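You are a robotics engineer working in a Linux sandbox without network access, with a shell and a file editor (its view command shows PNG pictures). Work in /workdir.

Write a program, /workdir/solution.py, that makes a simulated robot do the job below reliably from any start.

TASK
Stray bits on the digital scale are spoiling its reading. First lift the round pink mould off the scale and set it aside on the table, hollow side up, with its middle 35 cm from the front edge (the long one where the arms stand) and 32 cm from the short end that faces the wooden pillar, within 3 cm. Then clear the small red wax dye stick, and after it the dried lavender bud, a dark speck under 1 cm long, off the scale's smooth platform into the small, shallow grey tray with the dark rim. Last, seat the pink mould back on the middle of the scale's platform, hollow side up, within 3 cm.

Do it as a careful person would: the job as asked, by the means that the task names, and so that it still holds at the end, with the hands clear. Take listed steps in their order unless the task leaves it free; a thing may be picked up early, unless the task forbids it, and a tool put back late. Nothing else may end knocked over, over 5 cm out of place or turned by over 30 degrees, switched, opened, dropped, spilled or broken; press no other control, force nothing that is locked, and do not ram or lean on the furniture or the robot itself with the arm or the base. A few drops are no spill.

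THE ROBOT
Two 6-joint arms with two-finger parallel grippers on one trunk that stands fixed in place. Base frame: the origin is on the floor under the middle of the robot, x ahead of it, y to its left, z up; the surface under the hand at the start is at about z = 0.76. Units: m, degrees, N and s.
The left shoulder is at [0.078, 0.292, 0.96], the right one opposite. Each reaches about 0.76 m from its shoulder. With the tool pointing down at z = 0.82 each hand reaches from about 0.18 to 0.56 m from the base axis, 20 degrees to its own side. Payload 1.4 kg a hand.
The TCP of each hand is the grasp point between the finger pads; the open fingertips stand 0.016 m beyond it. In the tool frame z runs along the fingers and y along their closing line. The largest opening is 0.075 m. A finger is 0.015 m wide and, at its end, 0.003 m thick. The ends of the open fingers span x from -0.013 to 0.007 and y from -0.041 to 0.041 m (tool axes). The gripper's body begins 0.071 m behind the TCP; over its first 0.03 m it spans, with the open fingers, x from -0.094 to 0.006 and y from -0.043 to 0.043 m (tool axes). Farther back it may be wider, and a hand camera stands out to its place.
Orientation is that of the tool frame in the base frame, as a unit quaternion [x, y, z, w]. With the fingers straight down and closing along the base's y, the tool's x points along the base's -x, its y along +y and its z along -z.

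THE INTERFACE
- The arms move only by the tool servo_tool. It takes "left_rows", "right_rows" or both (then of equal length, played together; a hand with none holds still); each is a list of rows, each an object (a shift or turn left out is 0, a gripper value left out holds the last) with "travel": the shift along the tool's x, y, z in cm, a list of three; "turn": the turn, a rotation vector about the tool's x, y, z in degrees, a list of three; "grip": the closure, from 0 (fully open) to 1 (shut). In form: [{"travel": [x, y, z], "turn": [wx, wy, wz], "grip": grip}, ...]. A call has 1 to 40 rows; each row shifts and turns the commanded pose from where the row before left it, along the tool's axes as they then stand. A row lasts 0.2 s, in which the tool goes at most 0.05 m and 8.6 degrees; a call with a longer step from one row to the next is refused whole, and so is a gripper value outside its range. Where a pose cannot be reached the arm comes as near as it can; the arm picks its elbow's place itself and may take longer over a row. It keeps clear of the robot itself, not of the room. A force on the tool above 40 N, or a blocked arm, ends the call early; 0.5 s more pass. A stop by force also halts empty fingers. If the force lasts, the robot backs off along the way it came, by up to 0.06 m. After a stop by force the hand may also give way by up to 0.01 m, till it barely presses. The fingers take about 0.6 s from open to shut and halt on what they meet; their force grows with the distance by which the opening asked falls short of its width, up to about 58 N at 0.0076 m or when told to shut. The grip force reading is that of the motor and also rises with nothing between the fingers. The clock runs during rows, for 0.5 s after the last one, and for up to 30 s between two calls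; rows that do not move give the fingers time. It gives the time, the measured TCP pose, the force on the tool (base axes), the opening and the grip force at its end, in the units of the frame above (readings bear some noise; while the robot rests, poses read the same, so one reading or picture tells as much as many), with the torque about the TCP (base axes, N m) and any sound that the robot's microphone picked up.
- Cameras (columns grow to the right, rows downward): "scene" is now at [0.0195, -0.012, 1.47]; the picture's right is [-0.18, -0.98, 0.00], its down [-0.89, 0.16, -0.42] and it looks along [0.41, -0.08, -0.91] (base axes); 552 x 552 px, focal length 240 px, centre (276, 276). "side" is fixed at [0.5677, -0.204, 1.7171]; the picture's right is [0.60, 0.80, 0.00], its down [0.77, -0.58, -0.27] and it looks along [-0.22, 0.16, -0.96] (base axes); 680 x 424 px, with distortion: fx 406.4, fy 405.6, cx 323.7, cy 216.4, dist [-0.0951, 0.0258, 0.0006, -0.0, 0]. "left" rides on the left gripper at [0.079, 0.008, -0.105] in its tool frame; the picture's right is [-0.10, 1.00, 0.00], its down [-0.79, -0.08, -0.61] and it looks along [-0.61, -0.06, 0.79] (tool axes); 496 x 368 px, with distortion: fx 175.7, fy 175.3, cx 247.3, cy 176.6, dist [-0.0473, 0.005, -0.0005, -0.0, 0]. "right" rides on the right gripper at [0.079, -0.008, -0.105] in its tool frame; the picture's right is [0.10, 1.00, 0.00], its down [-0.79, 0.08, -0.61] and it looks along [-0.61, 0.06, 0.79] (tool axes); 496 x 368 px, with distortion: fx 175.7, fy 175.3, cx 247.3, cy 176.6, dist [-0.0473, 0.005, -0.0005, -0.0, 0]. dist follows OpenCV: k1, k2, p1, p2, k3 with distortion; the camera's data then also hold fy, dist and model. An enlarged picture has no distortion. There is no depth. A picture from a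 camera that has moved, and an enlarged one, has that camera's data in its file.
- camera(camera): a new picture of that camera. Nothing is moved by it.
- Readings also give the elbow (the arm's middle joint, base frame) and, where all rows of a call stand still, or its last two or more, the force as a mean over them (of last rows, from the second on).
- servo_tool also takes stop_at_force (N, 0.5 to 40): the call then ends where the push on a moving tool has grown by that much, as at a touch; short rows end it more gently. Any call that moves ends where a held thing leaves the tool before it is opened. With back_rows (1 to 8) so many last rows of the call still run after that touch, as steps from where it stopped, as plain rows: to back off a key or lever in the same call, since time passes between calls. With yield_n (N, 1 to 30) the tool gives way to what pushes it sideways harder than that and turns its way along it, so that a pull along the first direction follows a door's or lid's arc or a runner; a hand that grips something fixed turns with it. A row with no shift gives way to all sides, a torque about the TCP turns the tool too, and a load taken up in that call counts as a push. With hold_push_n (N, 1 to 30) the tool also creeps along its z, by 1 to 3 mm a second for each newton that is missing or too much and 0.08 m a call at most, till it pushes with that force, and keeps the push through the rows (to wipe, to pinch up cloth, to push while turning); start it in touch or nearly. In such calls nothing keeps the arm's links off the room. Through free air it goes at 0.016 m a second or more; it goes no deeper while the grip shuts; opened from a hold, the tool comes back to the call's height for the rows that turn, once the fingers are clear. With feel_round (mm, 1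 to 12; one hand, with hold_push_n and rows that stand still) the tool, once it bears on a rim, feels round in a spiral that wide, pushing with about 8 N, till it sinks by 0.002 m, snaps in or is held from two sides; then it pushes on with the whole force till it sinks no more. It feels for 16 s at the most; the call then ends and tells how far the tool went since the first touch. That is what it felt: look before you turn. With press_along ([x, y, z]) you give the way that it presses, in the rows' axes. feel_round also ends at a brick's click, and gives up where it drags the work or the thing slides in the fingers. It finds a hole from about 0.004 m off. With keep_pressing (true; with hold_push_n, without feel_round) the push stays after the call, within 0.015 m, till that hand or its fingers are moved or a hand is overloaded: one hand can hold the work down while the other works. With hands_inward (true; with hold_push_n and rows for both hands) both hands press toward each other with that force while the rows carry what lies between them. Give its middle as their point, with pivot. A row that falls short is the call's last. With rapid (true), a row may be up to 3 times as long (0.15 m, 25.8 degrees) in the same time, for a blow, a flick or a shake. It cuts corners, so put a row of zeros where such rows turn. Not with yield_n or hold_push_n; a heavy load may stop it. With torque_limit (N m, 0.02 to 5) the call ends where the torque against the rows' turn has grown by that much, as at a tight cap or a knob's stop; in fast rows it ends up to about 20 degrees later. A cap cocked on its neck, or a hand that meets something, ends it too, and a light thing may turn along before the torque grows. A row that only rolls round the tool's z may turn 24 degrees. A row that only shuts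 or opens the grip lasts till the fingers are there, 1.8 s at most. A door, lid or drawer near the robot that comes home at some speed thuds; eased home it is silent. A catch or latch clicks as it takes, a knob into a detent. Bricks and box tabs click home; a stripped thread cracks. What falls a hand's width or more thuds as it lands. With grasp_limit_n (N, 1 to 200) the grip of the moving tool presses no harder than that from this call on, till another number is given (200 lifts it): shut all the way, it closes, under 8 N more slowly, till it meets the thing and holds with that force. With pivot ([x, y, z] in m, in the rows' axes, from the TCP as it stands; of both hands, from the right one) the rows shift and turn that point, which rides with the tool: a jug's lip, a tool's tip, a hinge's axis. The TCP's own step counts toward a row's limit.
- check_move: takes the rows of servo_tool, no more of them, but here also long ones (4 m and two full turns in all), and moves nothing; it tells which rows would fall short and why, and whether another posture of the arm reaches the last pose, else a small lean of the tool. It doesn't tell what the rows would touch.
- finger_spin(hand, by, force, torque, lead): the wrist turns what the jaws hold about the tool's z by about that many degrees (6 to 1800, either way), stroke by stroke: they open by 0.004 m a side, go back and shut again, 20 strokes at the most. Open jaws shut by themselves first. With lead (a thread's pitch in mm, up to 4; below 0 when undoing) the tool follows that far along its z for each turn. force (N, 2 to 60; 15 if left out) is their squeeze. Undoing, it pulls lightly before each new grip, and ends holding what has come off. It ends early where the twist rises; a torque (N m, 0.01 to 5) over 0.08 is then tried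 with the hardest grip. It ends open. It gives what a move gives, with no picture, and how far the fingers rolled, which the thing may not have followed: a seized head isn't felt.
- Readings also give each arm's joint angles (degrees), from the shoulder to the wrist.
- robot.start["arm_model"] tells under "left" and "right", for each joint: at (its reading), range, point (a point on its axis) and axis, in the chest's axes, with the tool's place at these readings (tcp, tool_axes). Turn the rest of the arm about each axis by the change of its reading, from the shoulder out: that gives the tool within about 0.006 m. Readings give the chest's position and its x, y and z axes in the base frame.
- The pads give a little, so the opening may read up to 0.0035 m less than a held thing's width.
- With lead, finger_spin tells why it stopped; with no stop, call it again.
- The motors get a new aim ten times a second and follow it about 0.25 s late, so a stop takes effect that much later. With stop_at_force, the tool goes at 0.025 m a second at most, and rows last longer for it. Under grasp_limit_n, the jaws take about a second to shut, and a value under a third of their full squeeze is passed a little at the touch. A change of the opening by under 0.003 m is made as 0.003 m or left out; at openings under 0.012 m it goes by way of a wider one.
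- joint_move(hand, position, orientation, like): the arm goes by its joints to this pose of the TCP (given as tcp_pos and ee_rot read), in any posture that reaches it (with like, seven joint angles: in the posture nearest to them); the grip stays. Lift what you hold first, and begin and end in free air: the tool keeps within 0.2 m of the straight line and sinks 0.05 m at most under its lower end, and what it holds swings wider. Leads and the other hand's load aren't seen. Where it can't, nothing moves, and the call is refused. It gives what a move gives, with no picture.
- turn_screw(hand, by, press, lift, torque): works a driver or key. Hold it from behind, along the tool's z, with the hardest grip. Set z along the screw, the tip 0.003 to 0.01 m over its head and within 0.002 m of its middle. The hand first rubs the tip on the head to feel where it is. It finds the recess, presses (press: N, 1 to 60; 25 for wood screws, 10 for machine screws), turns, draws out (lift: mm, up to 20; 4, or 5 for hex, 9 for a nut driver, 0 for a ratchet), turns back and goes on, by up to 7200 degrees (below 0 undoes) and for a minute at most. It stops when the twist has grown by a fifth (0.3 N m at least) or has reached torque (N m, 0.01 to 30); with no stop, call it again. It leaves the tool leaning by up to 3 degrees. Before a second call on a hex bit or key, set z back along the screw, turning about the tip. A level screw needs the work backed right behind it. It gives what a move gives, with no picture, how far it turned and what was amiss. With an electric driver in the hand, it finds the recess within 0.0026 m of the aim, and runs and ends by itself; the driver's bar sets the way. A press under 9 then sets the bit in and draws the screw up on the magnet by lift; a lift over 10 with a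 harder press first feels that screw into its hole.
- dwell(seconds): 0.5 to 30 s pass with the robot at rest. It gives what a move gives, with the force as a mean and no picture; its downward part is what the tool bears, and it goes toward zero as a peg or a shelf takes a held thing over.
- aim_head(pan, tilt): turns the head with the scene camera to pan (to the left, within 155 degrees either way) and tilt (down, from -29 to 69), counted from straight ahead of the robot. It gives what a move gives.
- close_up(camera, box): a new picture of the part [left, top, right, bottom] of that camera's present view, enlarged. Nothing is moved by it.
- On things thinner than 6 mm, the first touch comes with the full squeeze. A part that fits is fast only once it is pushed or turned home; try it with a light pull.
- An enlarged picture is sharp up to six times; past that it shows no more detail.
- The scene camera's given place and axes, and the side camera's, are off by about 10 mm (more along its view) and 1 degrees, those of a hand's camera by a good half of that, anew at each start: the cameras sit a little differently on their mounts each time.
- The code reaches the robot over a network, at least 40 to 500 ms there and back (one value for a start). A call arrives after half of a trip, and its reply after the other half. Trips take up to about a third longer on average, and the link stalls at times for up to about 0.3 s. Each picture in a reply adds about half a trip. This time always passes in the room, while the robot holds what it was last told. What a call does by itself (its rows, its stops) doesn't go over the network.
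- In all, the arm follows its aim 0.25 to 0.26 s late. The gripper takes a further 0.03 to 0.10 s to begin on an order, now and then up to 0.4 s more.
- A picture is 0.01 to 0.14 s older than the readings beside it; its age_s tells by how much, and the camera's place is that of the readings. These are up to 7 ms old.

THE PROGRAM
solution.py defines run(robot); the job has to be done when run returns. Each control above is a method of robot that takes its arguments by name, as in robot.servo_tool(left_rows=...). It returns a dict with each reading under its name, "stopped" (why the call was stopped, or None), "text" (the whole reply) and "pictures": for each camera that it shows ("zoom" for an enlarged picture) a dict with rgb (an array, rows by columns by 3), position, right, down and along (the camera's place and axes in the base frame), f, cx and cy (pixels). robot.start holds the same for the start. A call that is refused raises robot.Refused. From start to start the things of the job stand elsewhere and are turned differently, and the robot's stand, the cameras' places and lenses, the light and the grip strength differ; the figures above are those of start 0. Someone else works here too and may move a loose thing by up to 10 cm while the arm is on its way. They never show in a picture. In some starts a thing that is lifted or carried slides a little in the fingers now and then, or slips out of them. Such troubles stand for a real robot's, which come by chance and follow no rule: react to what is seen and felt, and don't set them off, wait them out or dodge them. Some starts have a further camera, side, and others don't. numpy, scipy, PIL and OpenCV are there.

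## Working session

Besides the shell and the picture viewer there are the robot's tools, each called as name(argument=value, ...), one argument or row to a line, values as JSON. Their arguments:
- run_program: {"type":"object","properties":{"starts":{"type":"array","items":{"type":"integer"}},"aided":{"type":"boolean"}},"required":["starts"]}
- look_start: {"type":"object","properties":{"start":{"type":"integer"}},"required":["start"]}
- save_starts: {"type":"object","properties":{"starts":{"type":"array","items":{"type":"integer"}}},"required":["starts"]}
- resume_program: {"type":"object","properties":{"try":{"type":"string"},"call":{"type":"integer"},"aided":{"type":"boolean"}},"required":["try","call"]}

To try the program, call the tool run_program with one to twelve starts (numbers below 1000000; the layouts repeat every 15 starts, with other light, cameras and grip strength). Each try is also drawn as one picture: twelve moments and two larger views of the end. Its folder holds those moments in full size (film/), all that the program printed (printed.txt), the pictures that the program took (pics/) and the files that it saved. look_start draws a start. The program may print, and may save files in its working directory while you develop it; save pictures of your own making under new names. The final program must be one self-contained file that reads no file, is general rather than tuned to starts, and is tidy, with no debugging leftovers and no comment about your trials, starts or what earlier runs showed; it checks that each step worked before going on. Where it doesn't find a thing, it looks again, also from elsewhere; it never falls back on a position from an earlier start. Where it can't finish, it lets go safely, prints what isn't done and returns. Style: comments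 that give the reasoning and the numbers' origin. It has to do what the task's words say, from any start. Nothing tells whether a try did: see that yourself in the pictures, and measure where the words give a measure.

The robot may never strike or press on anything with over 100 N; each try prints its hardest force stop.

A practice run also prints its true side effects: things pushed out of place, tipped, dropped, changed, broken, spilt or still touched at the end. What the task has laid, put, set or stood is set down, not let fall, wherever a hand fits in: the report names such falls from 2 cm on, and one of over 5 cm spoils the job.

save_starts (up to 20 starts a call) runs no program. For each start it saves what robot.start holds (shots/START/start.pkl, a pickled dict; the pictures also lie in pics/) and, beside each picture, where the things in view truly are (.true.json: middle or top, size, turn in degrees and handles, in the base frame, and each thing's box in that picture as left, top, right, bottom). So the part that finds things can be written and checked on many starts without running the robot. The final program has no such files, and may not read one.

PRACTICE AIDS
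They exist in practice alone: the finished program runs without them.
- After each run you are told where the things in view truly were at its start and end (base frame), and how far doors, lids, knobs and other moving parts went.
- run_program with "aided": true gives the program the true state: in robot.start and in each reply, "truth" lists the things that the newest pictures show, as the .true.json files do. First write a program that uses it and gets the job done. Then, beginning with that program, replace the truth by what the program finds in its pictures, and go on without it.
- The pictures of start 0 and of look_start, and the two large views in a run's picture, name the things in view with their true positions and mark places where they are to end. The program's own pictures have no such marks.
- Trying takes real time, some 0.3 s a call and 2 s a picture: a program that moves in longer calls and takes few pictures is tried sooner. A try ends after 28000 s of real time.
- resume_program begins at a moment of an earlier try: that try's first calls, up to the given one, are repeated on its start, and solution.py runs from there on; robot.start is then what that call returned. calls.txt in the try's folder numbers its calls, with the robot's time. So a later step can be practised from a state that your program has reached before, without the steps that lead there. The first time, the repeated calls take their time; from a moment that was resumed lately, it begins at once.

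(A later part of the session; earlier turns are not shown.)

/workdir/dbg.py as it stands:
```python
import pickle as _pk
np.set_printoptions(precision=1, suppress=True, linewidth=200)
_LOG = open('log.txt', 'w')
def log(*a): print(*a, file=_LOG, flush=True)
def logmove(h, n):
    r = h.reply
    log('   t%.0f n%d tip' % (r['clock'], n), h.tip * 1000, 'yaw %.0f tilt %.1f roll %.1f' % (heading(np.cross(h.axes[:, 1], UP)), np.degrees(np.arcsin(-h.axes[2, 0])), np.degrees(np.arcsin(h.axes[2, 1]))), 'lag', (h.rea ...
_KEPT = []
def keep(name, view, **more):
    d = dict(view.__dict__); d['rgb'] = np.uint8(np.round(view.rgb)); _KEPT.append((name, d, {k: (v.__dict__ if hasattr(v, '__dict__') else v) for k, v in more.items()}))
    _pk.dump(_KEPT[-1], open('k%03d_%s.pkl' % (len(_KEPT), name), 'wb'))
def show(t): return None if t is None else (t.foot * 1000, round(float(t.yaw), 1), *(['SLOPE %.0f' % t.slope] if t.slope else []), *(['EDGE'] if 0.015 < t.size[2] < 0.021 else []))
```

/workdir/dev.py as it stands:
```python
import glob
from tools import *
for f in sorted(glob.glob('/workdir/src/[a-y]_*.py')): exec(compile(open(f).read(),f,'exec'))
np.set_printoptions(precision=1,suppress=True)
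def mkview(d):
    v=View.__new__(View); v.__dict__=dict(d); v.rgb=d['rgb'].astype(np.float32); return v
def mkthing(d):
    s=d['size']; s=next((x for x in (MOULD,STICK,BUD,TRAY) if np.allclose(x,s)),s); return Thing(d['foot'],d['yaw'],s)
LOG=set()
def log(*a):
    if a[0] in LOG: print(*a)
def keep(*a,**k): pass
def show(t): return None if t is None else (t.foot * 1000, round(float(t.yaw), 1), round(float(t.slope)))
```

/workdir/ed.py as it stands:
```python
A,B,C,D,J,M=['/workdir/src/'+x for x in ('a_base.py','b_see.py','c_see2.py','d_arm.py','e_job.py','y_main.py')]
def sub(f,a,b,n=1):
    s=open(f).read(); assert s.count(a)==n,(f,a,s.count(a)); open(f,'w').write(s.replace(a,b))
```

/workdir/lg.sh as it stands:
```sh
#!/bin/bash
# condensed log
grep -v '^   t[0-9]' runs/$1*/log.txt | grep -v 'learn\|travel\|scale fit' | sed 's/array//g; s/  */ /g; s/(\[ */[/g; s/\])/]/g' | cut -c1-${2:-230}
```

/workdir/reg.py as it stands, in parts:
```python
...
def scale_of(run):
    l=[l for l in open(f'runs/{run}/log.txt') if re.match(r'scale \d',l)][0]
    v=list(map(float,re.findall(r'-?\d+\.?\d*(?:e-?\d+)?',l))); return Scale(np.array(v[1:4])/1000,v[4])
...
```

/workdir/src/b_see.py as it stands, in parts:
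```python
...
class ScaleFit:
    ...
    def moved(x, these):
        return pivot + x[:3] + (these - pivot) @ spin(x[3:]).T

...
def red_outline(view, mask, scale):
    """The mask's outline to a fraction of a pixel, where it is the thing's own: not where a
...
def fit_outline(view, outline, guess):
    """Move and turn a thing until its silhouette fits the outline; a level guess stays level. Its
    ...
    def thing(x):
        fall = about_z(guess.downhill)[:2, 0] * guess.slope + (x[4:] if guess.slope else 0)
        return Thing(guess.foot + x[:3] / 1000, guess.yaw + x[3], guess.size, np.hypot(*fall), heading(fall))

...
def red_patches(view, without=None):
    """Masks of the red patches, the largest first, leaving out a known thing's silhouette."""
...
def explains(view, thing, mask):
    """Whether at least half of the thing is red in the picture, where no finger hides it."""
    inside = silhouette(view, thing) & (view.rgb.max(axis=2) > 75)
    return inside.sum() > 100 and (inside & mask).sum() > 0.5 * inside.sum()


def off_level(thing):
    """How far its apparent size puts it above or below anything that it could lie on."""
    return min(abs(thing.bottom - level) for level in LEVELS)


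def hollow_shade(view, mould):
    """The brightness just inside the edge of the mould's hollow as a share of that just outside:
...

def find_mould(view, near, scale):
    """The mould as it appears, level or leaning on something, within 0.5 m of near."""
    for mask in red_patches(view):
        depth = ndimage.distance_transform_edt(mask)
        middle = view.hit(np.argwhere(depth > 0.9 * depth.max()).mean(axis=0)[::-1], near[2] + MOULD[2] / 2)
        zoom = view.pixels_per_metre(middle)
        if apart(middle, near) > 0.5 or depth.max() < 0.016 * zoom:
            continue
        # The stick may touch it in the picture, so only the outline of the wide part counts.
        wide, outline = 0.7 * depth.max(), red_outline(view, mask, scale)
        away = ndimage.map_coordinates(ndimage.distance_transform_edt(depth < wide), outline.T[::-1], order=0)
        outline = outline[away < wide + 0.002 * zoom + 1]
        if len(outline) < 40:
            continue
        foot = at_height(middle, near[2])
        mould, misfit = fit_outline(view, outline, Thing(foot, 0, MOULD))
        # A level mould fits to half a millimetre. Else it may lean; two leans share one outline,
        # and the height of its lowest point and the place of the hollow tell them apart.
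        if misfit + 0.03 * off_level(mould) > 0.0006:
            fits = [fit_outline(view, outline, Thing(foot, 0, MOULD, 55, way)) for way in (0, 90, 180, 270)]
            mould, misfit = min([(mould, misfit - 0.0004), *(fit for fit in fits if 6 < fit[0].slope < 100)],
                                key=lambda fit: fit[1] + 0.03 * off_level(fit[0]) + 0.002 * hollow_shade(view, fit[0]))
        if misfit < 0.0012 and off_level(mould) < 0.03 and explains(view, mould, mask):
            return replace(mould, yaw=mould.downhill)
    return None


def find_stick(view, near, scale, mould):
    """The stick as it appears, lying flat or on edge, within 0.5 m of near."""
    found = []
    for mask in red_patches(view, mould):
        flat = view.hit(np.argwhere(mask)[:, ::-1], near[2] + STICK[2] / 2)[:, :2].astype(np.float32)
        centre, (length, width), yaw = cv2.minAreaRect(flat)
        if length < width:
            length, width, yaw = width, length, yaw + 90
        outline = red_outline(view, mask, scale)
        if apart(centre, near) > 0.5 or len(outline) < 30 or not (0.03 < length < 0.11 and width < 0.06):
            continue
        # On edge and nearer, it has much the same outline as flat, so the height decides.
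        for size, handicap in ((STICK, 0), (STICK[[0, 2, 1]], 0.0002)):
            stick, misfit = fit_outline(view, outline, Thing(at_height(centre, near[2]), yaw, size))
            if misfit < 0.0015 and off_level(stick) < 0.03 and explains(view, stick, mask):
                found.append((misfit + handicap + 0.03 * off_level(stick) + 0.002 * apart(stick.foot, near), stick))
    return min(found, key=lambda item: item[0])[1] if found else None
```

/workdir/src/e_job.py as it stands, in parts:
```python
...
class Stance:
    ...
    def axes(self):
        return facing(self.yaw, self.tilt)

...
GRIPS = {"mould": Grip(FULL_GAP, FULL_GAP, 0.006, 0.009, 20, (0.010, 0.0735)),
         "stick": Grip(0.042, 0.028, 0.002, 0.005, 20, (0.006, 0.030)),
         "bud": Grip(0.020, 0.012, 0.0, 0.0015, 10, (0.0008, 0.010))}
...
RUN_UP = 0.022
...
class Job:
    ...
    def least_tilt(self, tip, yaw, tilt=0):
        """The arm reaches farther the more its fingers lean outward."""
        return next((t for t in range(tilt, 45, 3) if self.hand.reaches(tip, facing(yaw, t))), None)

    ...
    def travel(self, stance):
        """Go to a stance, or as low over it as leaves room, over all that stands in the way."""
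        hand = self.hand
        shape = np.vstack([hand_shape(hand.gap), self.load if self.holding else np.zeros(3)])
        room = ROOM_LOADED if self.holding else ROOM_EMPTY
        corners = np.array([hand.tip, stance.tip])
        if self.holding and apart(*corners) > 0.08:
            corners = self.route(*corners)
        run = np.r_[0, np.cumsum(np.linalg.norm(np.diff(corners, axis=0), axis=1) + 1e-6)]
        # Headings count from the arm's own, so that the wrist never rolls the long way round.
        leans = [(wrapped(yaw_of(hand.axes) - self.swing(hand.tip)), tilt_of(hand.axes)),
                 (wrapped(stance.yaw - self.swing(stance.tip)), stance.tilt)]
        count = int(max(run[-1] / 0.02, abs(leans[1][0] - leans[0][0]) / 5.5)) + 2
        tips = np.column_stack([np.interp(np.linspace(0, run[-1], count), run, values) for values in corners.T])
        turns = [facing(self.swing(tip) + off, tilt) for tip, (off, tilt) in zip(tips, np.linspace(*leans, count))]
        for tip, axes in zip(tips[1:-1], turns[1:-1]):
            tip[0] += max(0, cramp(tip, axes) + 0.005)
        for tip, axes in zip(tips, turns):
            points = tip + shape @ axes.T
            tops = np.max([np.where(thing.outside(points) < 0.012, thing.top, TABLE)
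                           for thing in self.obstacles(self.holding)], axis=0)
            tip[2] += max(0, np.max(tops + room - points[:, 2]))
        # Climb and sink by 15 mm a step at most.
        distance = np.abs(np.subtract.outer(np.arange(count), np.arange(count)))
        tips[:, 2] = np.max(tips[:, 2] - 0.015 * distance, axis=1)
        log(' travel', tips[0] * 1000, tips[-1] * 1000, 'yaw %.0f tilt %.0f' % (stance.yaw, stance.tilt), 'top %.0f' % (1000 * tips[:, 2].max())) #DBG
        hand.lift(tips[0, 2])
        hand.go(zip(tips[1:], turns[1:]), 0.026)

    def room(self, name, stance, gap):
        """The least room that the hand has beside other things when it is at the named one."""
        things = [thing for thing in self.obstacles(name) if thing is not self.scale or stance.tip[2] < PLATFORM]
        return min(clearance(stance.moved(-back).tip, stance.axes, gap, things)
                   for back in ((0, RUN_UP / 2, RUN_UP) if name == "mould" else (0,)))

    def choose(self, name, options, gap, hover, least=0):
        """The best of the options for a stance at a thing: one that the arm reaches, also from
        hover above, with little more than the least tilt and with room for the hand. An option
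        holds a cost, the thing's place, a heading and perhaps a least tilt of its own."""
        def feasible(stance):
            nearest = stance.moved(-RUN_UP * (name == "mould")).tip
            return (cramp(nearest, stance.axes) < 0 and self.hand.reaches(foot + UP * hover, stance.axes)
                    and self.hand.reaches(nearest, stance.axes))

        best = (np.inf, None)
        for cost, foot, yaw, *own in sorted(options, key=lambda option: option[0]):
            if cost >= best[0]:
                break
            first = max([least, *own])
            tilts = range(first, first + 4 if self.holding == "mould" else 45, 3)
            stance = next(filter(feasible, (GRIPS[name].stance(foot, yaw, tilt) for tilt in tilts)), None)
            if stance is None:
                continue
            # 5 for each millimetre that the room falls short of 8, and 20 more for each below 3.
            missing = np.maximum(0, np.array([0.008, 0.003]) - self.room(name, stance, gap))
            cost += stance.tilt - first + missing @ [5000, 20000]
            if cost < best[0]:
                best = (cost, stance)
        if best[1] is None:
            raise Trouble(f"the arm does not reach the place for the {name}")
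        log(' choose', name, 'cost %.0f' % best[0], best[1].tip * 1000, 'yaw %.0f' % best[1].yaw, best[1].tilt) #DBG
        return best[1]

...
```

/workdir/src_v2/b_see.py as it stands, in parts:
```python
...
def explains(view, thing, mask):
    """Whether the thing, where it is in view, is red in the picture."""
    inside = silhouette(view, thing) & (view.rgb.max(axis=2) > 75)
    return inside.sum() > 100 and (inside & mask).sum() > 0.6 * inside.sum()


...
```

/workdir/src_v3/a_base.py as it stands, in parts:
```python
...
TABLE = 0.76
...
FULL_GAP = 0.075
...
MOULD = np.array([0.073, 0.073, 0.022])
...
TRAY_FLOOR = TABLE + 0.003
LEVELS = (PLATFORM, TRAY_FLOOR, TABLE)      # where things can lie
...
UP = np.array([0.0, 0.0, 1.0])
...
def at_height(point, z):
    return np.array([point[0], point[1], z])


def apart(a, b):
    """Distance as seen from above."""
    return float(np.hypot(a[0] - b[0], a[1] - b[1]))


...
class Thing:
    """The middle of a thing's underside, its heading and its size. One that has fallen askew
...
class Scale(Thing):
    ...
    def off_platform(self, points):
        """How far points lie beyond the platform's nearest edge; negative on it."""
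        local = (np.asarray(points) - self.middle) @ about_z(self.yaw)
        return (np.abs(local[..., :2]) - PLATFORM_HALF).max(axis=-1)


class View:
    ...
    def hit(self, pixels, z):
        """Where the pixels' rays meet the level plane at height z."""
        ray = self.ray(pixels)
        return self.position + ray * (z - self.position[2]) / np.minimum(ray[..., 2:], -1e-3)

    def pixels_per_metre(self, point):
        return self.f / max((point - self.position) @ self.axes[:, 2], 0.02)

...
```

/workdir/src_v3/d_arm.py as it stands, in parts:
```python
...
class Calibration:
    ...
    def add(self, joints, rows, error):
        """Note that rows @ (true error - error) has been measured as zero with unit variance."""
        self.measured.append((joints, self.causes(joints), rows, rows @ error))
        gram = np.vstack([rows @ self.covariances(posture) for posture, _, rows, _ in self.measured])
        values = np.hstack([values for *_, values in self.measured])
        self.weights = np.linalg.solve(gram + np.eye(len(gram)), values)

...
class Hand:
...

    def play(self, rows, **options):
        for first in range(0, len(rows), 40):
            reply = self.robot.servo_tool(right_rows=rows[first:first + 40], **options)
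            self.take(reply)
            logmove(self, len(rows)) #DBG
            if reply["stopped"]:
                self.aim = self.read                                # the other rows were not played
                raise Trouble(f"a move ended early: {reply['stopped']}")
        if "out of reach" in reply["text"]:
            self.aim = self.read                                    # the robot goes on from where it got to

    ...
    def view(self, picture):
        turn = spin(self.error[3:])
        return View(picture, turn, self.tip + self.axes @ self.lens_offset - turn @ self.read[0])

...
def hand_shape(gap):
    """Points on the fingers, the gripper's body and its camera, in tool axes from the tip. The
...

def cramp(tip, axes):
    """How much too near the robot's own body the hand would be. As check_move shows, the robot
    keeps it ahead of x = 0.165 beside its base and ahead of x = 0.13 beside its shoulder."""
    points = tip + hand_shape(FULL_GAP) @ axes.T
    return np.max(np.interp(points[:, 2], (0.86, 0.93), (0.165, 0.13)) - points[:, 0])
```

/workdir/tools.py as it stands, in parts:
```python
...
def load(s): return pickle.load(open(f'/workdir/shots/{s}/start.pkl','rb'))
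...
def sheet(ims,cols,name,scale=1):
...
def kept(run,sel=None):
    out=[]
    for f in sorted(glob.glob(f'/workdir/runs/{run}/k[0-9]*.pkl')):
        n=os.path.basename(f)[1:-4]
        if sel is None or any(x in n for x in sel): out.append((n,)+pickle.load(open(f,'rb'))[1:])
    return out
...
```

run_program(
  starts=[1,6,0,8],
  aided=true,
)

```text
start 1: the program ran to its end; ended at 218 s after 140 calls; force stops 0; side effects: none; picture: runs/020_start1/film.png
truly, at the start (base frame, m): seven-petal silicone mould middle [0.35, 0.108, 0.812], turned -90.0 degrees; white desk top top [0.34, -0.25, 0.76], turned -90.0 degrees; wax dye stick middle [0.375, 0.013, 0.807], turned -90.0 degrees; small weighing tray top [0.258, -0.11, 0.763], turned -86.0 degrees; scale platform top [0.35, 0.068, 0.801], turned -90.0 degrees; scale power button middle [0.406, -0.045, 0.784], slid to -0.0 (shut 0.0, open 0.002); tare button middle [0.3, -0.046, 0.783], slid to -0.0 (shut 0.0, open 0.002); small weighing tray middle [0.258, -0.11, 0.766], turned -86.0 degrees; digital scale middle [0.35, 0.052, 0.78], turned 0.0 degrees; blue hand fan middle [0.611, -0.254, 0.792], turned -87.0 degrees; blue hand fan button middle [0.611, -0.263, 0.808], slid to -0.0 (shut 0.0, open 0.002); black hand fan rotor middle [0.662, -0.209, 0.844], turned to 0.0 degrees (shut 0.0, open 360.0); modelling tool middle [0.619, -0.079, 0.77], turned -84.0 degrees; black hand fan button middle [0.652, -0.252, 0.829], slid to -0.0 (shut 0.0, open 0.002); black hand fan middle [0.651, -0.258, 0.831], turned -103.0 degrees; slotted basket middle [0.631, -0.288, 0.795], turned -90.0 degrees
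truly, at the end (base frame, m): seven-petal silicone mould middle [0.483, -0.121, 0.771], turned -168.0 degrees; white desk top top [0.34, -0.25, 0.76], turned -90.0 degrees; wax dye stick middle [0.375, 0.013, 0.807], turned -90.0 degrees; small weighing tray top [0.258, -0.11, 0.763], turned -86.0 degrees; dried lavender bud middle [0.31, 0.018, 0.802], turned -90.0 degrees; scale platform top [0.35, 0.068, 0.801], turned -90.0 degrees; wax rose middle [0.5, 0.365, 0.775], turned -90.0 degrees; wax blossom middle [0.435, 0.611, 0.767], turned -95.0 degrees; wax pumpkin middle [0.432, 0.649, 0.771], turned -102.0 degrees; wax star middle [0.486, 0.606, 0.765], turned -93.0 degrees; wax daisy middle [0.436, 0.691, 0.765], turned -84.0 degrees; wax medallion middle [0.487, 0.66, 0.766], turned -99.0 degrees; wax bear middle [0.538, 0.612, 0.77], turned -79.0 degrees; wax peony middle [0.536, 0.653, 0.77], turned -110.0 degrees; small wax daisy middle [0.479, 0.699, 0.765], turned -96.0 degrees; drawer key middle [0.621, 0.415, 0.762], turned -70.0 degrees
truly, parts that move: scale power button slides from 0 (shut) to 2 (open) mm: -0 at the start, -0 to -0 on the way, -0 at the end; tare button slides from 0 (shut) to 2 (open) mm: -0 at the start, -0 to -0 on the way, -0 at the end; blue hand fan button slides from 0 (shut) to 2 (open) mm: -0 at the start, -0 to -0 on the way, -0 at the end; black hand fan rotor turns from 0 (shut) to 360 (open) degrees: 0 at the start, 0 to 0 on the way, 0 at the end; black hand fan button slides from 0 (shut) to 2 (open) mm: -0 at the start, -0 to -0 on the way, -0 at the end
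Looking again, as dropped on purpose.
Looking again, as the arm does not reach the place for the stick.
Looking again, as the arm does not reach the place for the stick.
Looking again, as the arm does not reach the place for the stick.
Looking again, as the arm does not reach the place for the stick.
Looking again, as the arm does not reach the place for the stick.
Looking again, as the arm does not reach the place for the stick.
Looking again, as the arm does not reach the place for the stick.
Looking again, as the arm does not reach the place for the stick.
Giving up, as eight tries were not enough. Not done: clear the stick into the tray; clear the bud into the tray; seat the mould on the scale; see that stick and bud have stayed in the tray.

start 6: the program ran to its end; ended at 402 s after 242 calls; force stops 0; side effects: none; picture: runs/020_start6/film.png
truly, at the start (base frame, m): seven-petal silicone mould middle [0.35, 0.158, 0.812], turned -90.0 degrees; white desk top top [0.34, -0.2, 0.76], turned -90.0 degrees; wax dye stick middle [0.375, 0.063, 0.807], turned -90.0 degrees; small weighing tray top [0.381, -0.177, 0.763], turned -140.0 degrees; scale platform top [0.35, 0.118, 0.801], turned -90.0 degrees; digital scale middle [0.35, 0.102, 0.78], turned 0.0 degrees; small weighing tray middle [0.381, -0.177, 0.766], turned -140.0 degrees; tare button middle [0.3, 0.004, 0.783], slid to -0.0 (shut 0.0, open 0.002); scale power button middle [0.406, 0.005, 0.784], slid to -0.0 (shut 0.0, open 0.002); blue hand fan rotor middle [0.609, -0.165, 0.803], turned to 0.0 degrees (shut 0.0, open 360.0); blue hand fan middle [0.611, -0.204, 0.792], turned -87.0 degrees; steel tray middle [0.575, 0.235, 0.769], turned -90.0 degrees; black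 hand fan rotor middle [0.662, -0.159, 0.844], turned to 0.0 degrees (shut 0.0, open 360.0); black hand fan button middle [0.652, -0.202, 0.829], slid to -0.0 (shut 0.0, open 0.002); black hand fan middle [0.651, -0.208, 0.831], turned -103.0 degrees; modelling tool middle [0.619, -0.029, 0.77], turned -84.0 degrees
truly, at the end (base frame, m): seven-petal silicone mould middle [0.353, 0.123, 0.812], turned -94.0 degrees; white desk top top [0.34, -0.2, 0.76], turned -90.0 degrees; wax dye stick middle [0.383, -0.183, 0.77], turned -146.0 degrees; small weighing tray top [0.375, -0.181, 0.763], turned -139.0 degrees; dried lavender bud middle [0.339, -0.165, 0.765], turned 134.0 degrees; scale platform top [0.35, 0.118, 0.801], turned -90.0 degrees; wax rose middle [0.5, 0.415, 0.775], turned -90.0 degrees; wax blossom middle [0.435, 0.661, 0.767], turned -95.0 degrees; wax star middle [0.486, 0.656, 0.765], turned -93.0 degrees; wax pumpkin middle [0.432, 0.699, 0.771], turned -102.0 degrees; small weighing tray middle [0.375, -0.181, 0.766], turned -139.0 degrees; drawer key middle [0.622, 0.465, 0.762], turned -70.0 degrees; wax bear middle [0.538, 0.662, 0.77], turned -79.0 degrees; wax medallion middle [0.487, 0.71, 0.766], turned -99.0 degrees; wax daisy middle [0.436, 0.741, 0.765], turned -84.0 degrees; large fresh five-petal wax flower middle [0.6, 0.285, 0.778], turned -90.0 degrees
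truly, parts that move: tare button slides from 0 (shut) to 2 (open) mm: -0 at the start, -0 to -0 on the way, -0 at the end; scale power button slides from 0 (shut) to 2 (open) mm: -0 at the start, -0 to -0 on the way, -0 at the end; blue hand fan rotor turns from 0 (shut) to 360 (open) degrees: 0 at the start, 0 to 0 on the way, 0 at the end; black hand fan rotor turns from 0 (shut) to 360 (open) degrees: 0 at the start, 0 to 0 on the way, 0 at the end; black hand fan button slides from 0 (shut) to 2 (open) mm: -0 at the start, -0 to -0 on the way, -0 at the end
Looking again, as dropped on purpose.
All is done.

start 0: the program ran to its end; ended at 788 s after 371 calls; force stops 0; side effects: none; picture: runs/020_start0/film.png
truly, at the start (base frame, m): seven-petal silicone mould middle [0.4, 0.158, 0.812], turned -90.0 degrees; white desk top top [0.39, -0.2, 0.76], turned -90.0 degrees; wax dye stick middle [0.425, 0.063, 0.807], turned -90.0 degrees; small weighing tray top [0.415, -0.13, 0.763], turned -131.0 degrees; scale platform top [0.4, 0.118, 0.801], turned -90.0 degrees; digital scale middle [0.4, 0.102, 0.78], turned 0.0 degrees; tare button middle [0.35, 0.004, 0.783], slid to -0.0 (shut 0.0, open 0.002); scale power button middle [0.456, 0.005, 0.784], slid to -0.0 (shut 0.0, open 0.002); small weighing tray middle [0.415, -0.13, 0.766], turned -131.0 degrees; steel tray middle [0.625, 0.235, 0.769], turned -90.0 degrees; lockable drawer middle [0.344, -0.017, 0.64], slid to 0.0 (shut 0.0, open 0.33); large fresh five-petal wax flower middle [0.65, 0.285, 0.778], turned -90.0 degrees; five-petal silicone mould middle [0.65, 0.285, 0.777], turned -90.0 degrees; wax rose middle [0.55, 0.415, 0.775], turned -90.0 degrees; wax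 dye stick middle [0.693, 0.053, 0.77], turned -87.0 degrees; blue hand fan rotor middle [0.659, -0.165, 0.803], turned to 0.0 degrees (shut 0.0, open 360.0)
truly, at the end (base frame, m): seven-petal silicone mould middle [0.524, -0.072, 0.771], turned -173.0 degrees; white desk top top [0.39, -0.2, 0.76], turned -90.0 degrees; wax dye stick middle [0.421, -0.136, 0.77], turned -126.0 degrees; small weighing tray top [0.411, -0.132, 0.763], turned -130.0 degrees; dried lavender bud middle [0.374, -0.123, 0.765], turned -129.0 degrees; scale platform top [0.4, 0.119, 0.801], turned -90.0 degrees; wax rose middle [0.55, 0.415, 0.775], turned -90.0 degrees; wax blossom middle [0.485, 0.661, 0.767], turned -95.0 degrees; wax pumpkin middle [0.482, 0.699, 0.771], turned -102.0 degrees; wax star middle [0.536, 0.656, 0.765], turned -93.0 degrees; digital scale middle [0.4, 0.103, 0.78], turned 0.0 degrees; wax daisy middle [0.486, 0.741, 0.765], turned -84.0 degrees; wax medallion middle [0.537, 0.71, 0.766], turned -99.0 degrees; wax bear middle [0.588, 0.662, 0.77], turned -79.0 degrees; drawer key middle [0.672, 0.465, 0.762], turned -70.0 degrees; large fresh five-petal wax flower middle [0.65, 0.285, 0.778], turned -90.0 degrees
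truly, parts that move: tare button slides from 0 (shut) to 2 (open) mm: -0 at the start, -0 to -0 on the way, -0 at the end; scale power button slides from 0 (shut) to 2 (open) mm: -0 at the start, -0 to -0 on the way, -0 at the end; lockable drawer slides from 0 (shut) to 330 (open) mm: 0 at the start, 0 to 0 on the way, 0 at the end; blue hand fan rotor turns from 0 (shut) to 360 (open) degrees: 0 at the start, 0 to 0 on the way, 0 at the end; black hand fan rotor turns from 0 (shut) to 360 (open) degrees: 0 at the start, 0 to 0 on the way, 0 at the end; black hand fan button slides from 0 (shut) to 2 (open) mm: -0 at the start, -0 to -0 on the way, -0 at the end
Looking again, as dropped on purpose.
Looking again, as the mould keeps moving.
Looking again, as the mould keeps moving.
Looking again, as the mould keeps moving.
Looking again, as the mould keeps moving.
Looking again, as the mould keeps moving.
Looking again, as the mould keeps moving.
Looking again, as the mould is not where it was.
Looking again, as the mould keeps moving.
Giving up, as eight tries were not enough. Not done: seat the mould on the scale; see that stick and bud have stayed in the tray.

start 8: the program ran to its end; ended at 327 s after 205 calls; force stops 0; side effects: none; picture: runs/020_start8/film.png
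truly, at the start (base frame, m): seven-petal silicone mould middle [0.45, 0.058, 0.812], turned -90.0 degrees; white desk top top [0.44, -0.3, 0.76], turned -90.0 degrees; wax dye stick middle [0.475, -0.037, 0.807], turned -90.0 degrees; small weighing tray top [0.475, -0.217, 0.763], turned 143.0 degrees; scale platform top [0.45, 0.018, 0.801], turned -90.0 degrees; tare button middle [0.4, -0.096, 0.783], slid to -0.0 (shut 0.0, open 0.002); small weighing tray middle [0.475, -0.217, 0.766], turned 143.0 degrees; scale power button middle [0.506, -0.095, 0.784], slid to -0.0 (shut 0.0, open 0.002); digital scale middle [0.45, 0.002, 0.78], turned 0.0 degrees; lockable drawer middle [0.394, -0.117, 0.64], slid to 0.0 (shut 0.0, open 0.33); wax blossom middle [0.535, 0.561, 0.767], turned -95.0 degrees; wax pumpkin middle [0.532, 0.599, 0.771], turned -102.0 degrees; wax rose middle [0.6, 0.315, 0.775], turned -90.0 degrees; wax star middle [0.586, 0.556, 0.765], turned -93.0 degrees; wax daisy middle [0.536, 0.641, 0.765], turned -84.0 degrees; wax medallion middle [0.587, 0.61, 0.766], turned -99.0 degrees
truly, at the end (base frame, m): seven-petal silicone mould middle [0.451, 0.019, 0.812], turned -95.0 degrees; white desk top top [0.44, -0.3, 0.76], turned -90.0 degrees; wax dye stick middle [0.476, -0.216, 0.77], turned -37.0 degrees; small weighing tray top [0.472, -0.215, 0.763], turned 145.0 degrees; dried lavender bud middle [0.465, -0.191, 0.765], turned -126.0 degrees; scale platform top [0.45, 0.019, 0.801], turned -90.0 degrees; wax blossom middle [0.535, 0.561, 0.767], turned -95.0 degrees; wax pumpkin middle [0.532, 0.599, 0.771], turned -102.0 degrees; wax star middle [0.586, 0.556, 0.765], turned -93.0 degrees; wax daisy middle [0.536, 0.641,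 0.765], turned -84.0 degrees; wax rose middle [0.6, 0.315, 0.775], turned -90.0 degrees; wax medallion middle [0.587, 0.61, 0.766], turned -99.0 degrees; wax leaf middle [0.536, 0.688, 0.765], turned -103.0 degrees; small weighing tray middle [0.472, -0.215, 0.766], turned 145.0 degrees; small wax daisy middle [0.579, 0.649, 0.765], turned -96.0 degrees; drawer lock middle [0.246, -0.12, 0.712], turned to -0.0 degrees (shut 0.0, open 90.0)
truly, parts that move: tare button slides from 0 (shut) to 2 (open) mm: -0 at the start, -0 to -0 on the way, -0 at the end; scale power button slides from 0 (shut) to 2 (open) mm: -0 at the start, -0 to -0 on the way, -0 at the end; lockable drawer slides from 0 (shut) to 330 (open) mm: 0 at the start, 0 to 0 on the way, 0 at the end; drawer lock turns from 0 (shut) to 90 (open) degrees: -0 at the start, -0 to -0 on the way, -0 at the end; blue hand fan rotor turns from 0 (shut) to 360 (open) degrees: 0 at the start, 0 to 0 on the way, 0 at the end; black hand fan rotor turns from 0 (shut) to 360 (open) degrees: 0 at the start, 0 to 0 on the way, 0 at the end
Looking again, as dropped on purpose.
All is done.
```

```bash
cd /workdir && ./lg.sh 020_start1 190 | sed -n '/^DROP/,$p' | head -24; echo; ./lg.sh 020_start0 190 | sed -n '/^== seat/,$p' | head -24; python -c "
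from tools import *
k=kept('020_start0',['mould']); print([n for n,_,_ in k])
ims=[d['rgb'] for n,d,m in k[7:13]]
sheet(ims,3,'v/a.png',0.8)"
```

```text
DROP mould at [-77.1 27.2 31.3] off 5
TROUBLE dropped on purpose
SURVEY {'tray': ([245.8, -109. , 760. ], 4.7), 'mould': ([242.2, 103.8, 787.8], -179.1, 'SLOPE 85'), 'stick': ([365. , 14.4, 801. ], 0.4), 'bud': ([298.3, 18.6, 801. ], 91.5)} marks 0
 choose mould cost 0 [244.4 94.3 809.5] yaw -269 0
 choose mould cost 30 [ 357. -118.1 806.5] yaw 24 0
 route [-95.2 22.9] [-135.1 10.4] [-134.1 -109.6] [ 18.3 -408.4] [ 18.9 -187.9]
SURVEY {'tray': ([245.8, -109. , 760. ], 4.9), 'mould': ([391.1, -151.2, 760. ], 0.0), 'stick': ([365. , 14.4, 801. ], 0.4), 'bud': ([298.3, 18.6, 801. ], 91.5)} marks 0
 choose mould cost 0 [ 461.3 -122. 766. ] yaw 24 0
 choose mould cost 0 [ 382.4 -155.2 766. ] yaw 24 0
 inspect mould ([385.8, -151.9, 757.4], 0.0) was ([391.1, -151.2, 760. ], 0.0)
 inspect mould ([385.3, -151.3, 758.7], 0.0) was ([384.9, -152.2, 760. ], 0.0)
 inspect mould ([384.8, -150.8, 759.1], 0.0) was ([384.4, -151.7, 760. ], 0.0)
 choose mould cost 0 [ 461.3 -122. 766. ] yaw 24 0
 route [ 36.9 -224.9] [ 123.2 -191.8]
 set down True [-0.7 -1.2 -3.5]
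SURVEY {'tray': ([245.8, -109.1, 760. ], 4.7), 'mould': ([473.5, -118.8, 760. ], 0.0), 'stick': ([365. , 14.4, 801. ], 0.4), 'bud': ([298.4, 18.6, 801. ], 91.8)} marks 0
== clear the stick into the tray
TROUBLE the arm does not reach the place for the stick
SURVEY {'tray': ([245.8, -109. , 760. ], 5.0), 'mould': ([473.5, -118.8, 760. ], 0.0), 'stick': ([365. , 14.4, 801. ], 0.3), 'bud': ([298.4, 18.6, 801. ], 91.3)} marks 0
TROUBLE the arm does not reach the place for the stick
SURVEY {'tray': ([245.8, -108.9, 760. ], 5.0), 'mould': ([473.5, -118.8, 760. ], 0.0), 'stick': ([365. , 14.4, 801. ], 0.4), 'bud': ([298.3, 18.6, 801. ], 91.2)} marks 0
TROUBLE the arm does not reach the place for the stick
SURVEY {'tray': ([245.8, -108.9, 760. ], 4.8), 'mould': ([473.5, -118.8, 760. ], 0.0), 'stick': ([365. , 14.4, 801. ], 0.4), 'bud': ([298.3, 18.6, 801. ], 91.8)} marks 0
TROUBLE the arm does not reach the place for the stick

== seat the mould on the scale
 choose mould cost 24 [409.6 125.8 807. ] yaw 51 24
 choose mould cost 0 [534.7 -63.5 766. ] yaw 26 24
 inspect mould ([394.2, -153.9, 829.6], -46.4, 'SLOPE 74') was ([538.1, -61.9, 760. ], 0.0)
 choose mould cost 15 [ 391.2 -152.1 831.7] yaw -46 24
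 inspect mould ([538.9, -65.8, 758.7], 0.0) was ([393.8, -154.9, 825.7], -46.4, 'SLOPE 74')
 choose mould cost 0 [535.3 -67.5 766. ] yaw 26 24
 inspect mould ([395.6, -154.6, 825.9], -45.7, 'SLOPE 77') was ([538.6, -65.8, 760. ], 0.0)
 choose mould cost 15 [ 393. -151.9 831.8] yaw -46 24
 inspect mould ([539. , -66. , 759.8], 0.0) was ([395.6, -154.6, 825.8], -45.7, 'SLOPE 77')
TROUBLE the mould keeps moving
SURVEY {'tray': ([422.4, -123.3, 760. ], -40.6), 'mould': ([537.9, -61.9, 760. ], 0.0), 'stick': ([436.9, -127.2, 763. ], 144.8), 'bud': ([386. , -114.4, 763. ], -150.4)} marks 0
 choose mould cost 24 [409.6 125.8 807. ] yaw 51 24
 choose mould cost 0 [534.6 -63.6 766. ] yaw 26 24
 inspect mould ([398.6, -154.3, 826.3], -45.9, 'SLOPE 74') was ([537.9, -61.9, 760. ], 0.0)
 choose mould cost 15 [ 395.9 -151.8 831.7] yaw -46 24
 inspect mould ([538.9, -66. , 759.9], 0.0) was ([398.5, -154.5, 825.7], -45.9, 'SLOPE 74')
 choose mould cost 0 [535.4 -67.6 766. ] yaw 26 24
 inspect mould ([394.8, -155.9, 831.3], -46.1, 'SLOPE 75') was ([538.8, -66. , 760. ], 0.0)
 choose mould cost 15 [ 391.5 -154.5 831.7] yaw -46 24
 inspect mould ([538.9, -65.8, 760. ], 0.0) was ([394.1, -157.2, 825.7], -46.1, 'SLOPE 75')
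TROUBLE the mould keeps moving
SURVEY {'tray': ([422.3, -123.4, 760. ], -40.8), 'mould': ([538. , -61.9, 760. ], 0.0), 'stick': ([436.9, -127.2, 763. ], 144.8), 'bud': ([386.1, -114.3, 763. ], -150.1)} marks 0
 choose mould cost 24 [409.6 125.8 807. ] yaw 51 24
['006_mould', '008_mould', '010_mould', '012_mould', '017_mould', '018_mould', '019_mould', '037_mould', '038_mould', '039_mould', '040_mould', '044_mould', '045_mould', '046_mould', '047_mould', '051_mould', '052_mould', '053_mould', '054_mould', '058_mould', '059_mould', '060_mould', '061_mould', '065_mould', '066_mould', '067_mould', '068_mould', '072_mould', '073_mould', '074_mould', '075_mould', '079_mould', '081_mould', '085_mould', '086_mould', '087_mould', '088_mould']
```

View /workdir/v/a.png

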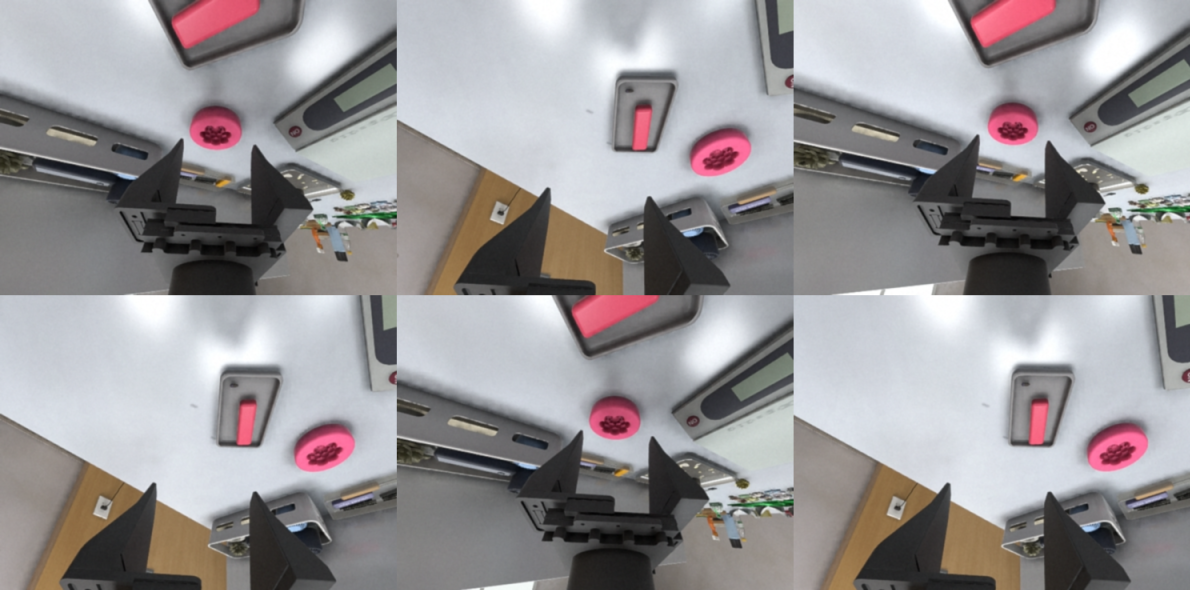

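```bash
cd /workdir && python - <<'E'
from ed import *
s=open(D).read()
s=s[:s.index('\n\ndef cramp(')]
open(D,'w').write(s.rstrip('\n')+'\n')
sub(D,'''    def play(self, rows, **options):''','''    def cramp(self, tip, axes):
        """How far forward a pose must shift to clear the robot. As check_move shows, the hand is
        kept 8 cm from the shoulder's axis, and ahead of x = 0.17 below z = 0.86."""
        x, y, z = (tip + hand_shape(FULL_GAP) @ axes.T).T
        ahead, beside = self.linkage.point[0, :2]
        least = np.maximum(ahead + np.sqrt(np.maximum(0, 0.08 ** 2 - (y - beside) ** 2)), 0.17 * (z < 0.86))
        return max(0, np.max(least - x))

    def play(self, rows, **options):''')
sub(J,'tip[0] += max(0, cramp(tip, axes) + 0.005)','tip[0] += hand.cramp(tip, axes)')
s=open(J).read()
a=s.index('        def feasible(stance):'); b=s.index('            if cost < best[0]:')
s=s[:a]+'''        best = (np.inf, None)
        for cost, foot, yaw, *own in sorted(options, key=lambda option: option[0]):
            if cost >= best[0]:
                break
            first = max([least, *own])
            tilt = self.least_tilt(foot + UP * hover, yaw, first)
            if tilt is None or self.holding == "mould" and tilt > first + 3:
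                continue
            stance = GRIPS[name].stance(foot, yaw, tilt)
            # 5 for each millimetre that the room falls short of 8, and 20 more for each below 3.
            missing = np.maximum(0, np.array([0.008, 0.003]) - self.room(name, stance, gap))
            cramp = self.hand.cramp(stance.moved(-RUN_UP * (name == "mould")).tip, stance.axes)
            cost += tilt - first + missing @ [5000, 20000] + 5000 * cramp
'''+s[b:]
open(J,'w').write(s)
sub(B,'''def off_level(thing):
    """How far its apparent size puts it above or below anything that it could lie on."""
    return min(abs(thing.bottom - level) for level in LEVELS)''','''def off_level(thing, scale):
    """How far its apparent size puts it above or below anything that it could lie on there."""
    levels = LEVELS if scale.off_platform(thing.foot) < 0.03 else (TRAY_FLOOR, TABLE)
    return min(abs(thing.bottom - level) for level in levels)''')
sub(B,'''    """Whether at least half of the thing is red in the picture, where no finger hides it."""''','''    """Whether most of the thing is red in the picture, where no finger hides it."""''')
sub(B,'> 0.5 * inside.sum()','> 0.6 * inside.sum()')
s=open(B).read()
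a=s.index('def find_mould(')
s=s[:a]+'''def doubt_of(thing, misfit, near, scale):
    """For comparing fits: 1 mm of misfit weighs as much as 3 cm in height or half a metre of way."""
    return misfit + 0.03 * off_level(thing, scale) + 0.002 * apart(thing.foot, near)


def find_mould(view, near, scale):
    """The mould as it appears, level or leaning on something, within 0.5 m of near."""
    found = []
    for mask in red_patches(view):
        depth = ndimage.distance_transform_edt(mask)
        middle = view.hit(np.argwhere(depth > 0.9 * depth.max()).mean(axis=0)[::-1], near[2] + MOULD[2] / 2)
        zoom = view.pixels_per_metre(middle)
        if apart(middle, near) > 0.5 or depth.max() < 0.018 * zoom:
            continue
        # The stick may touch it in the picture, so only the outline of the wide part counts.
        wide, outline = 0.7 * depth.max(), red_outline(view, mask, scale)
        away = ndimage.map_coordinates(ndimage.distance_transform_edt(depth < wide), outline.T[::-1], order=0)
        outline = outline[away < wide + 0.002 * zoom + 1]
        if len(outline) < 40:
            continue
        foot = at_height(middle, near[2])
        fits = [fit_outline(view, outline, Thing(foot, 0, MOULD))]
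        # A level mould fits to half a millimetre. Else it may lean; two leans share one outline,
        # and the height of its lowest point and the place of the hollow tell them apart.
        if doubt_of(*fits[0], fits[0][0].foot, scale) > 0.0006:
            fits += [fit_outline(view, outline, Thing(foot, 0, MOULD, 55, way)) for way in (0, 90, 180, 270)]
        for mould, misfit in fits:
            log('mouldfit', mould.foot * 1000, 'slope %.0f mis %.2f off %.1f shade %.2f' % (mould.slope, misfit * 1000, off_level(mould, scale) * 1000, hollow_shade(view, mould)), explains(view, mould, mask)) if 'mouldfit' in LOG else 0 #DBG
            if (not mould.slope or 6 < mould.slope < 100) and misfit < 0.0012 and off_level(mould, scale) < 0.03:
                doubt = doubt_of(mould, misfit, near, scale) + 0.002 * hollow_shade(view, mould) + 0.0004 * (mould.slope > 0)
                found += [(doubt, replace(mould, yaw=mould.downhill))] * explains(view, mould, mask)
    return min(found, key=lambda item: item[0])[1] if found else None


'''+s[s.index('def find_stick('):]
open(B,'w').write(s)
sub(B,'''off_level(stick) < 0.03 and explains(view, stick, mask):
                found.append((misfit + handicap + 0.03 * off_level(stick) + 0.002 * apart(stick.foot, near), stick))''','''off_level(stick, scale) < 0.03 and explains(view, stick, mask):
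                found.append((doubt_of(stick, misfit, near, scale) + handicap, stick))''')
sub(B,'''                found += [(doubt, replace(mould, yaw=mould.downhill))] * explains(view, mould, mask)
''','''                found += [(doubt, replace(mould, yaw=mould.downhill))] if explains(view, mould, mask) else []
''')
open('dbg.py','a').write('LOG=set()\n')
E
cat > f6.py <<'E'
from reg import *
import dev
dev.LOG.add('mouldfit')
run=sys.argv[1]; scale=scale_of(run)
for n,d,m in kept(run,sys.argv[2:]):
    print(n); print('  ->',show(find_mould(mkview(d),m['known']['foot'] if 'known' in m else scale.middle,scale)))
E
python f6.py 020_start0 037 039 044 | cut -c1-150; python f6.py 019_start1 013 014 015 011| cut -c1-150
```

```text
037_mould
mouldfit [538.2 -60.5 758.5] slope 0 mis 0.19 off 1.5 shade 0.58 True
  -> (array([538.2, -60.5, 758.5]), 0.0, 0)
039_mould
mouldfit [539.3 -62.7 758.4] slope 0 mis 0.14 off 1.6 shade 0.59 True
  -> (array([539.3, -62.7, 758.4]), 0.0, 0)
044_mould
mouldfit [538.6 -60.4 758.4] slope 0 mis 0.18 off 1.6 shade 0.59 True
  -> (array([538.6, -60.4, 758.4]), 0.0, 0)
011_wide
mouldfit [ 168.7   52.6 1080.6] slope 0 mis 1.19 off 317.6 shade 1.01 False
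mouldfit [237.4  97.5 801.2] slope 55 mis 0.38 off 15.8 shade 1.04 True
mouldfit [231.   85.2 870.9] slope 18 mis 2.62 off 98.7 shade 1.14 False
mouldfit [241.1  98.4 796.1] slope 84 mis 0.21 off 8.5 shade 0.79 True
mouldfit [234.6  89.5 859.2] slope 33 mis 2.76 off 80.4 shade 1.14 False
  -> (array([241.1,  98.4, 796.1]), -179.5, 84)
013_mould
mouldfit [245.5 101.9 782.2] slope 0 mis 1.76 off 18.8 shade 0.92 True
mouldfit [247.2 102.  783.7] slope 41 mis 2.26 off 2.2 shade 0.91 False
mouldfit [240.  101.9 787.9] slope 27 mis 0.62 off 11.4 shade 1.05 True
mouldfit [240.  101.9 787.9] slope 27 mis 0.62 off 11.5 shade 1.05 True
mouldfit [240.  101.9 787.9] slope 27 mis 0.61 off 11.5 shade 1.05 True
  -> (array([240. , 101.9, 787.9]), 179.2, 27)
014_mould
mouldfit [243.9 101.9 782.6] slope 0 mis 1.85 off 18.4 shade 0.94 True
mouldfit [245.4 101.9 783.2] slope 42 mis 2.36 off 1.2 shade 0.91 True
mouldfit [238.6 101.9 787.9] slope 25 mis 0.72 off 12.3 shade 1.05 True
mouldfit [238.7 101.9 788. ] slope 25 mis 0.74 off 12.4 shade 1.05 True
mouldfit [238.9 101.9 788.1] slope 25 mis 0.69 off 12.5 shade 1.05 True
  -> (array([238.9, 101.9, 788.1]), 177.3, 25)
015_mould
mouldfit [239.4 101.6 786.5] slope 0 mis 0.87 off 14.5 shade 1.15 True
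mouldfit [240.3 101.6 783.3] slope 52 mis 1.45 off 1.4 shade 0.94 True
mouldfit [240.2 101.6 789.2] slope 5 mis 0.57 off 14.4 shade 1.15 True
mouldfit [243.5 101.6 788.6] slope 92 mis 0.15 off 0.3 shade 0.85 True
mouldfit [240.3 101.6 789.2] slope 5 mis 0.59 off 14.3 shade 1.16 True
  -> (array([243.5, 101.6, 788.6]), 179.7, 92)
```

```bash
cd /workdir && cat > reg2.py <<'E'
from reg import *
def go2(a):
    run,n,d,m=a; scale=scale_of(run); view=mkview(d)
    near=m['known']['foot'] if 'known' in m else scale.middle
    mould=find_mould(view,near,scale); stick=find_stick(view,near,scale,mould) if 'mould' not in n else None
    return (run,n),([None if t is None else np.r_[t.foot*1000,t.slope] for t in (mould,stick)],near*1000)
if __name__=='__main__':
    jobs=[(os.path.basename(r),*k) for p in sys.argv[2:] for r in sorted(glob.glob('runs/'+p)) for k in kept(os.path.basename(r),['wide','mould','stick','around'])]
    cv2.setNumThreads(1)
    with Pool(2) as p: res=dict(p.map(go2,jobs,chunksize=8))
    pickle.dump(res,open(sys.argv[1],'wb')); print(len(res))
E
time python reg2.py reg_a.pkl '012*' '014*' '018_start[039]' '020*' ; python - <<'E'
import pickle,numpy as np
np.set_printoptions(precision=0,suppress=True)
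r=pickle.load(open('/workdir/reg_a.pkl','rb'))
for (run,n),((m,s),near) in r.items():
    bad=[]
    if 'mould' in n and (m is None or np.linalg.norm((m[:3]-near)[:2])>20): bad.append('M')
    if 'stick' in n and (s is None or np.linalg.norm((s[:3]-near)[:2])>20): bad.append('S')
    if 'wide' in n and (s is None or m is None): bad.append('W')
    if m is not None and m[3]>0: bad.append('L')
    if bad: print(run,n,bad,m,s,near)
E
```

```text
553
014_start20 026_wide ['W'] [ 521. -124.  765.    0.] None [390.  62. 801.]
014_start20 033_wide ['W', 'L'] [469. -51. 789.  43.] None [390.  62. 801.]
014_start20 037_mould ['L'] [472. -50. 784.  43.] None [469. -32. 760.]
014_start20 038_wide ['W', 'L'] [469. -51. 788.  43.] None [390.  62. 801.]
014_start20 042_mould ['L'] [473. -50. 782.  60.] None [470. -40. 760.]
014_start20 043_wide ['W', 'L'] [469. -51. 788.  43.] None [390.  62. 801.]
014_start20 047_mould ['L'] [472. -50. 783.  59.] None [470. -39. 760.]
014_start20 048_wide ['W', 'L'] [469. -51. 789.  43.] None [390.  62. 801.]
014_start20 052_mould ['L'] [473. -52. 785.  43.] None [470. -39. 760.]
014_start20 053_wide ['W', 'L'] [469. -51. 788.  43.] None [390.  62. 801.]
014_start20 057_mould ['L'] [472. -51. 784.  43.] None [470. -39. 760.]
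014_start20 058_wide ['W', 'L'] [469. -51. 789.  43.] None [390.  62. 801.]
014_start20 062_mould ['L'] [473. -51. 784.  43.] None [470. -39. 760.]
014_start20 063_wide ['W', 'L'] [469. -51. 789.  43.] None [390.  62. 801.]
014_start20 067_mould ['L'] [472. -51. 784.  43.] None [471. -39. 760.]
014_start20 068_wide ['W', 'L'] [469. -51. 789.  43.] None [390.  62. 801.]
014_start25 006_mould ['M'] [352. 125. 805.   0.] None [386. 118. 801.]
014_start29 019_wide ['W'] [ 519. -123.  761.    0.] None [388.  65. 801.]
014_start29 026_wide ['W'] [ 519. -123.  761.    0.] None [388.  65. 801.]
014_start29 033_wide ['W'] [392.  63. 801.   0.] None [388.  65. 801.]
018_start3 031_stick ['S'] [477. -68. 754.   0.] None [ 455. -186.  763.]
018_start9 013_mould ['M'] [427.  55. 802.   0.] None [376.  77. 801.]
018_start9 033_stick ['S'] [ 572. -148.  750.    0.] None [ 455. -296.  763.]
020_start0 013_wide ['L'] [319. 145. 797.  57.] [438. 113. 790.   0.] [412. 128. 801.]
020_start0 038_mould ['M'] [539. -66. 759.   0.] None [ 394. -155.  826.]
020_start0 040_mould ['M'] [539. -66. 760.   0.] None [ 396. -155.  826.]
020_start0 045_mould ['M'] [539. -66. 760.   0.] None [ 399. -154.  826.]
020_start0 047_mould ['M'] [539. -66. 760.   0.] None [ 394. -157.  826.]
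020_start0 052_mould ['M'] [539. -66. 760.   0.] None [ 394. -157.  826.]
020_start0 054_mould ['M'] [539. -66. 760.   0.] None [ 396. -153.  826.]
020_start0 059_mould ['M'] [539. -66. 760.   0.] None [ 393. -155.  826.]
020_start0 061_mould ['M'] [539. -66. 760.   0.] None [ 395. -156.  826.]
020_start0 066_mould ['M'] [539. -66. 760.   0.] None [ 394. -157.  826.]
020_start0 068_mould ['M'] [539. -66. 760.   0.] None [ 394. -156.  826.]
020_start0 073_mould ['M'] [539. -66. 760.   0.] None [ 396. -151.  826.]
020_start0 075_mould ['M'] [539. -66. 760.   0.] None [ 395. -155.  826.]
020_start0 081_mould ['M'] None None [ 417. -121.  785.]
020_start0 086_mould ['M'] [539. -66. 760.   0.] None [ 393. -155.  826.]
020_start0 088_mould ['M'] [539. -65. 760.   0.] None [ 393. -158.  826.]
020_start1 011_wide ['L'] [240. 103. 796.  85.] [368.  15. 796.   0.] [338.  70. 801.]
020_start6 011_wide ['L'] [255. 172. 795.  85.] [380.  77. 793.   0.] [349. 131. 801.]
020_start6 032_stick ['S'] [484. -57. 760.   0.] None [ 385. -172.  763.]
real	2m15.328s
user	3m36.646s
sys	0m7.524s
```

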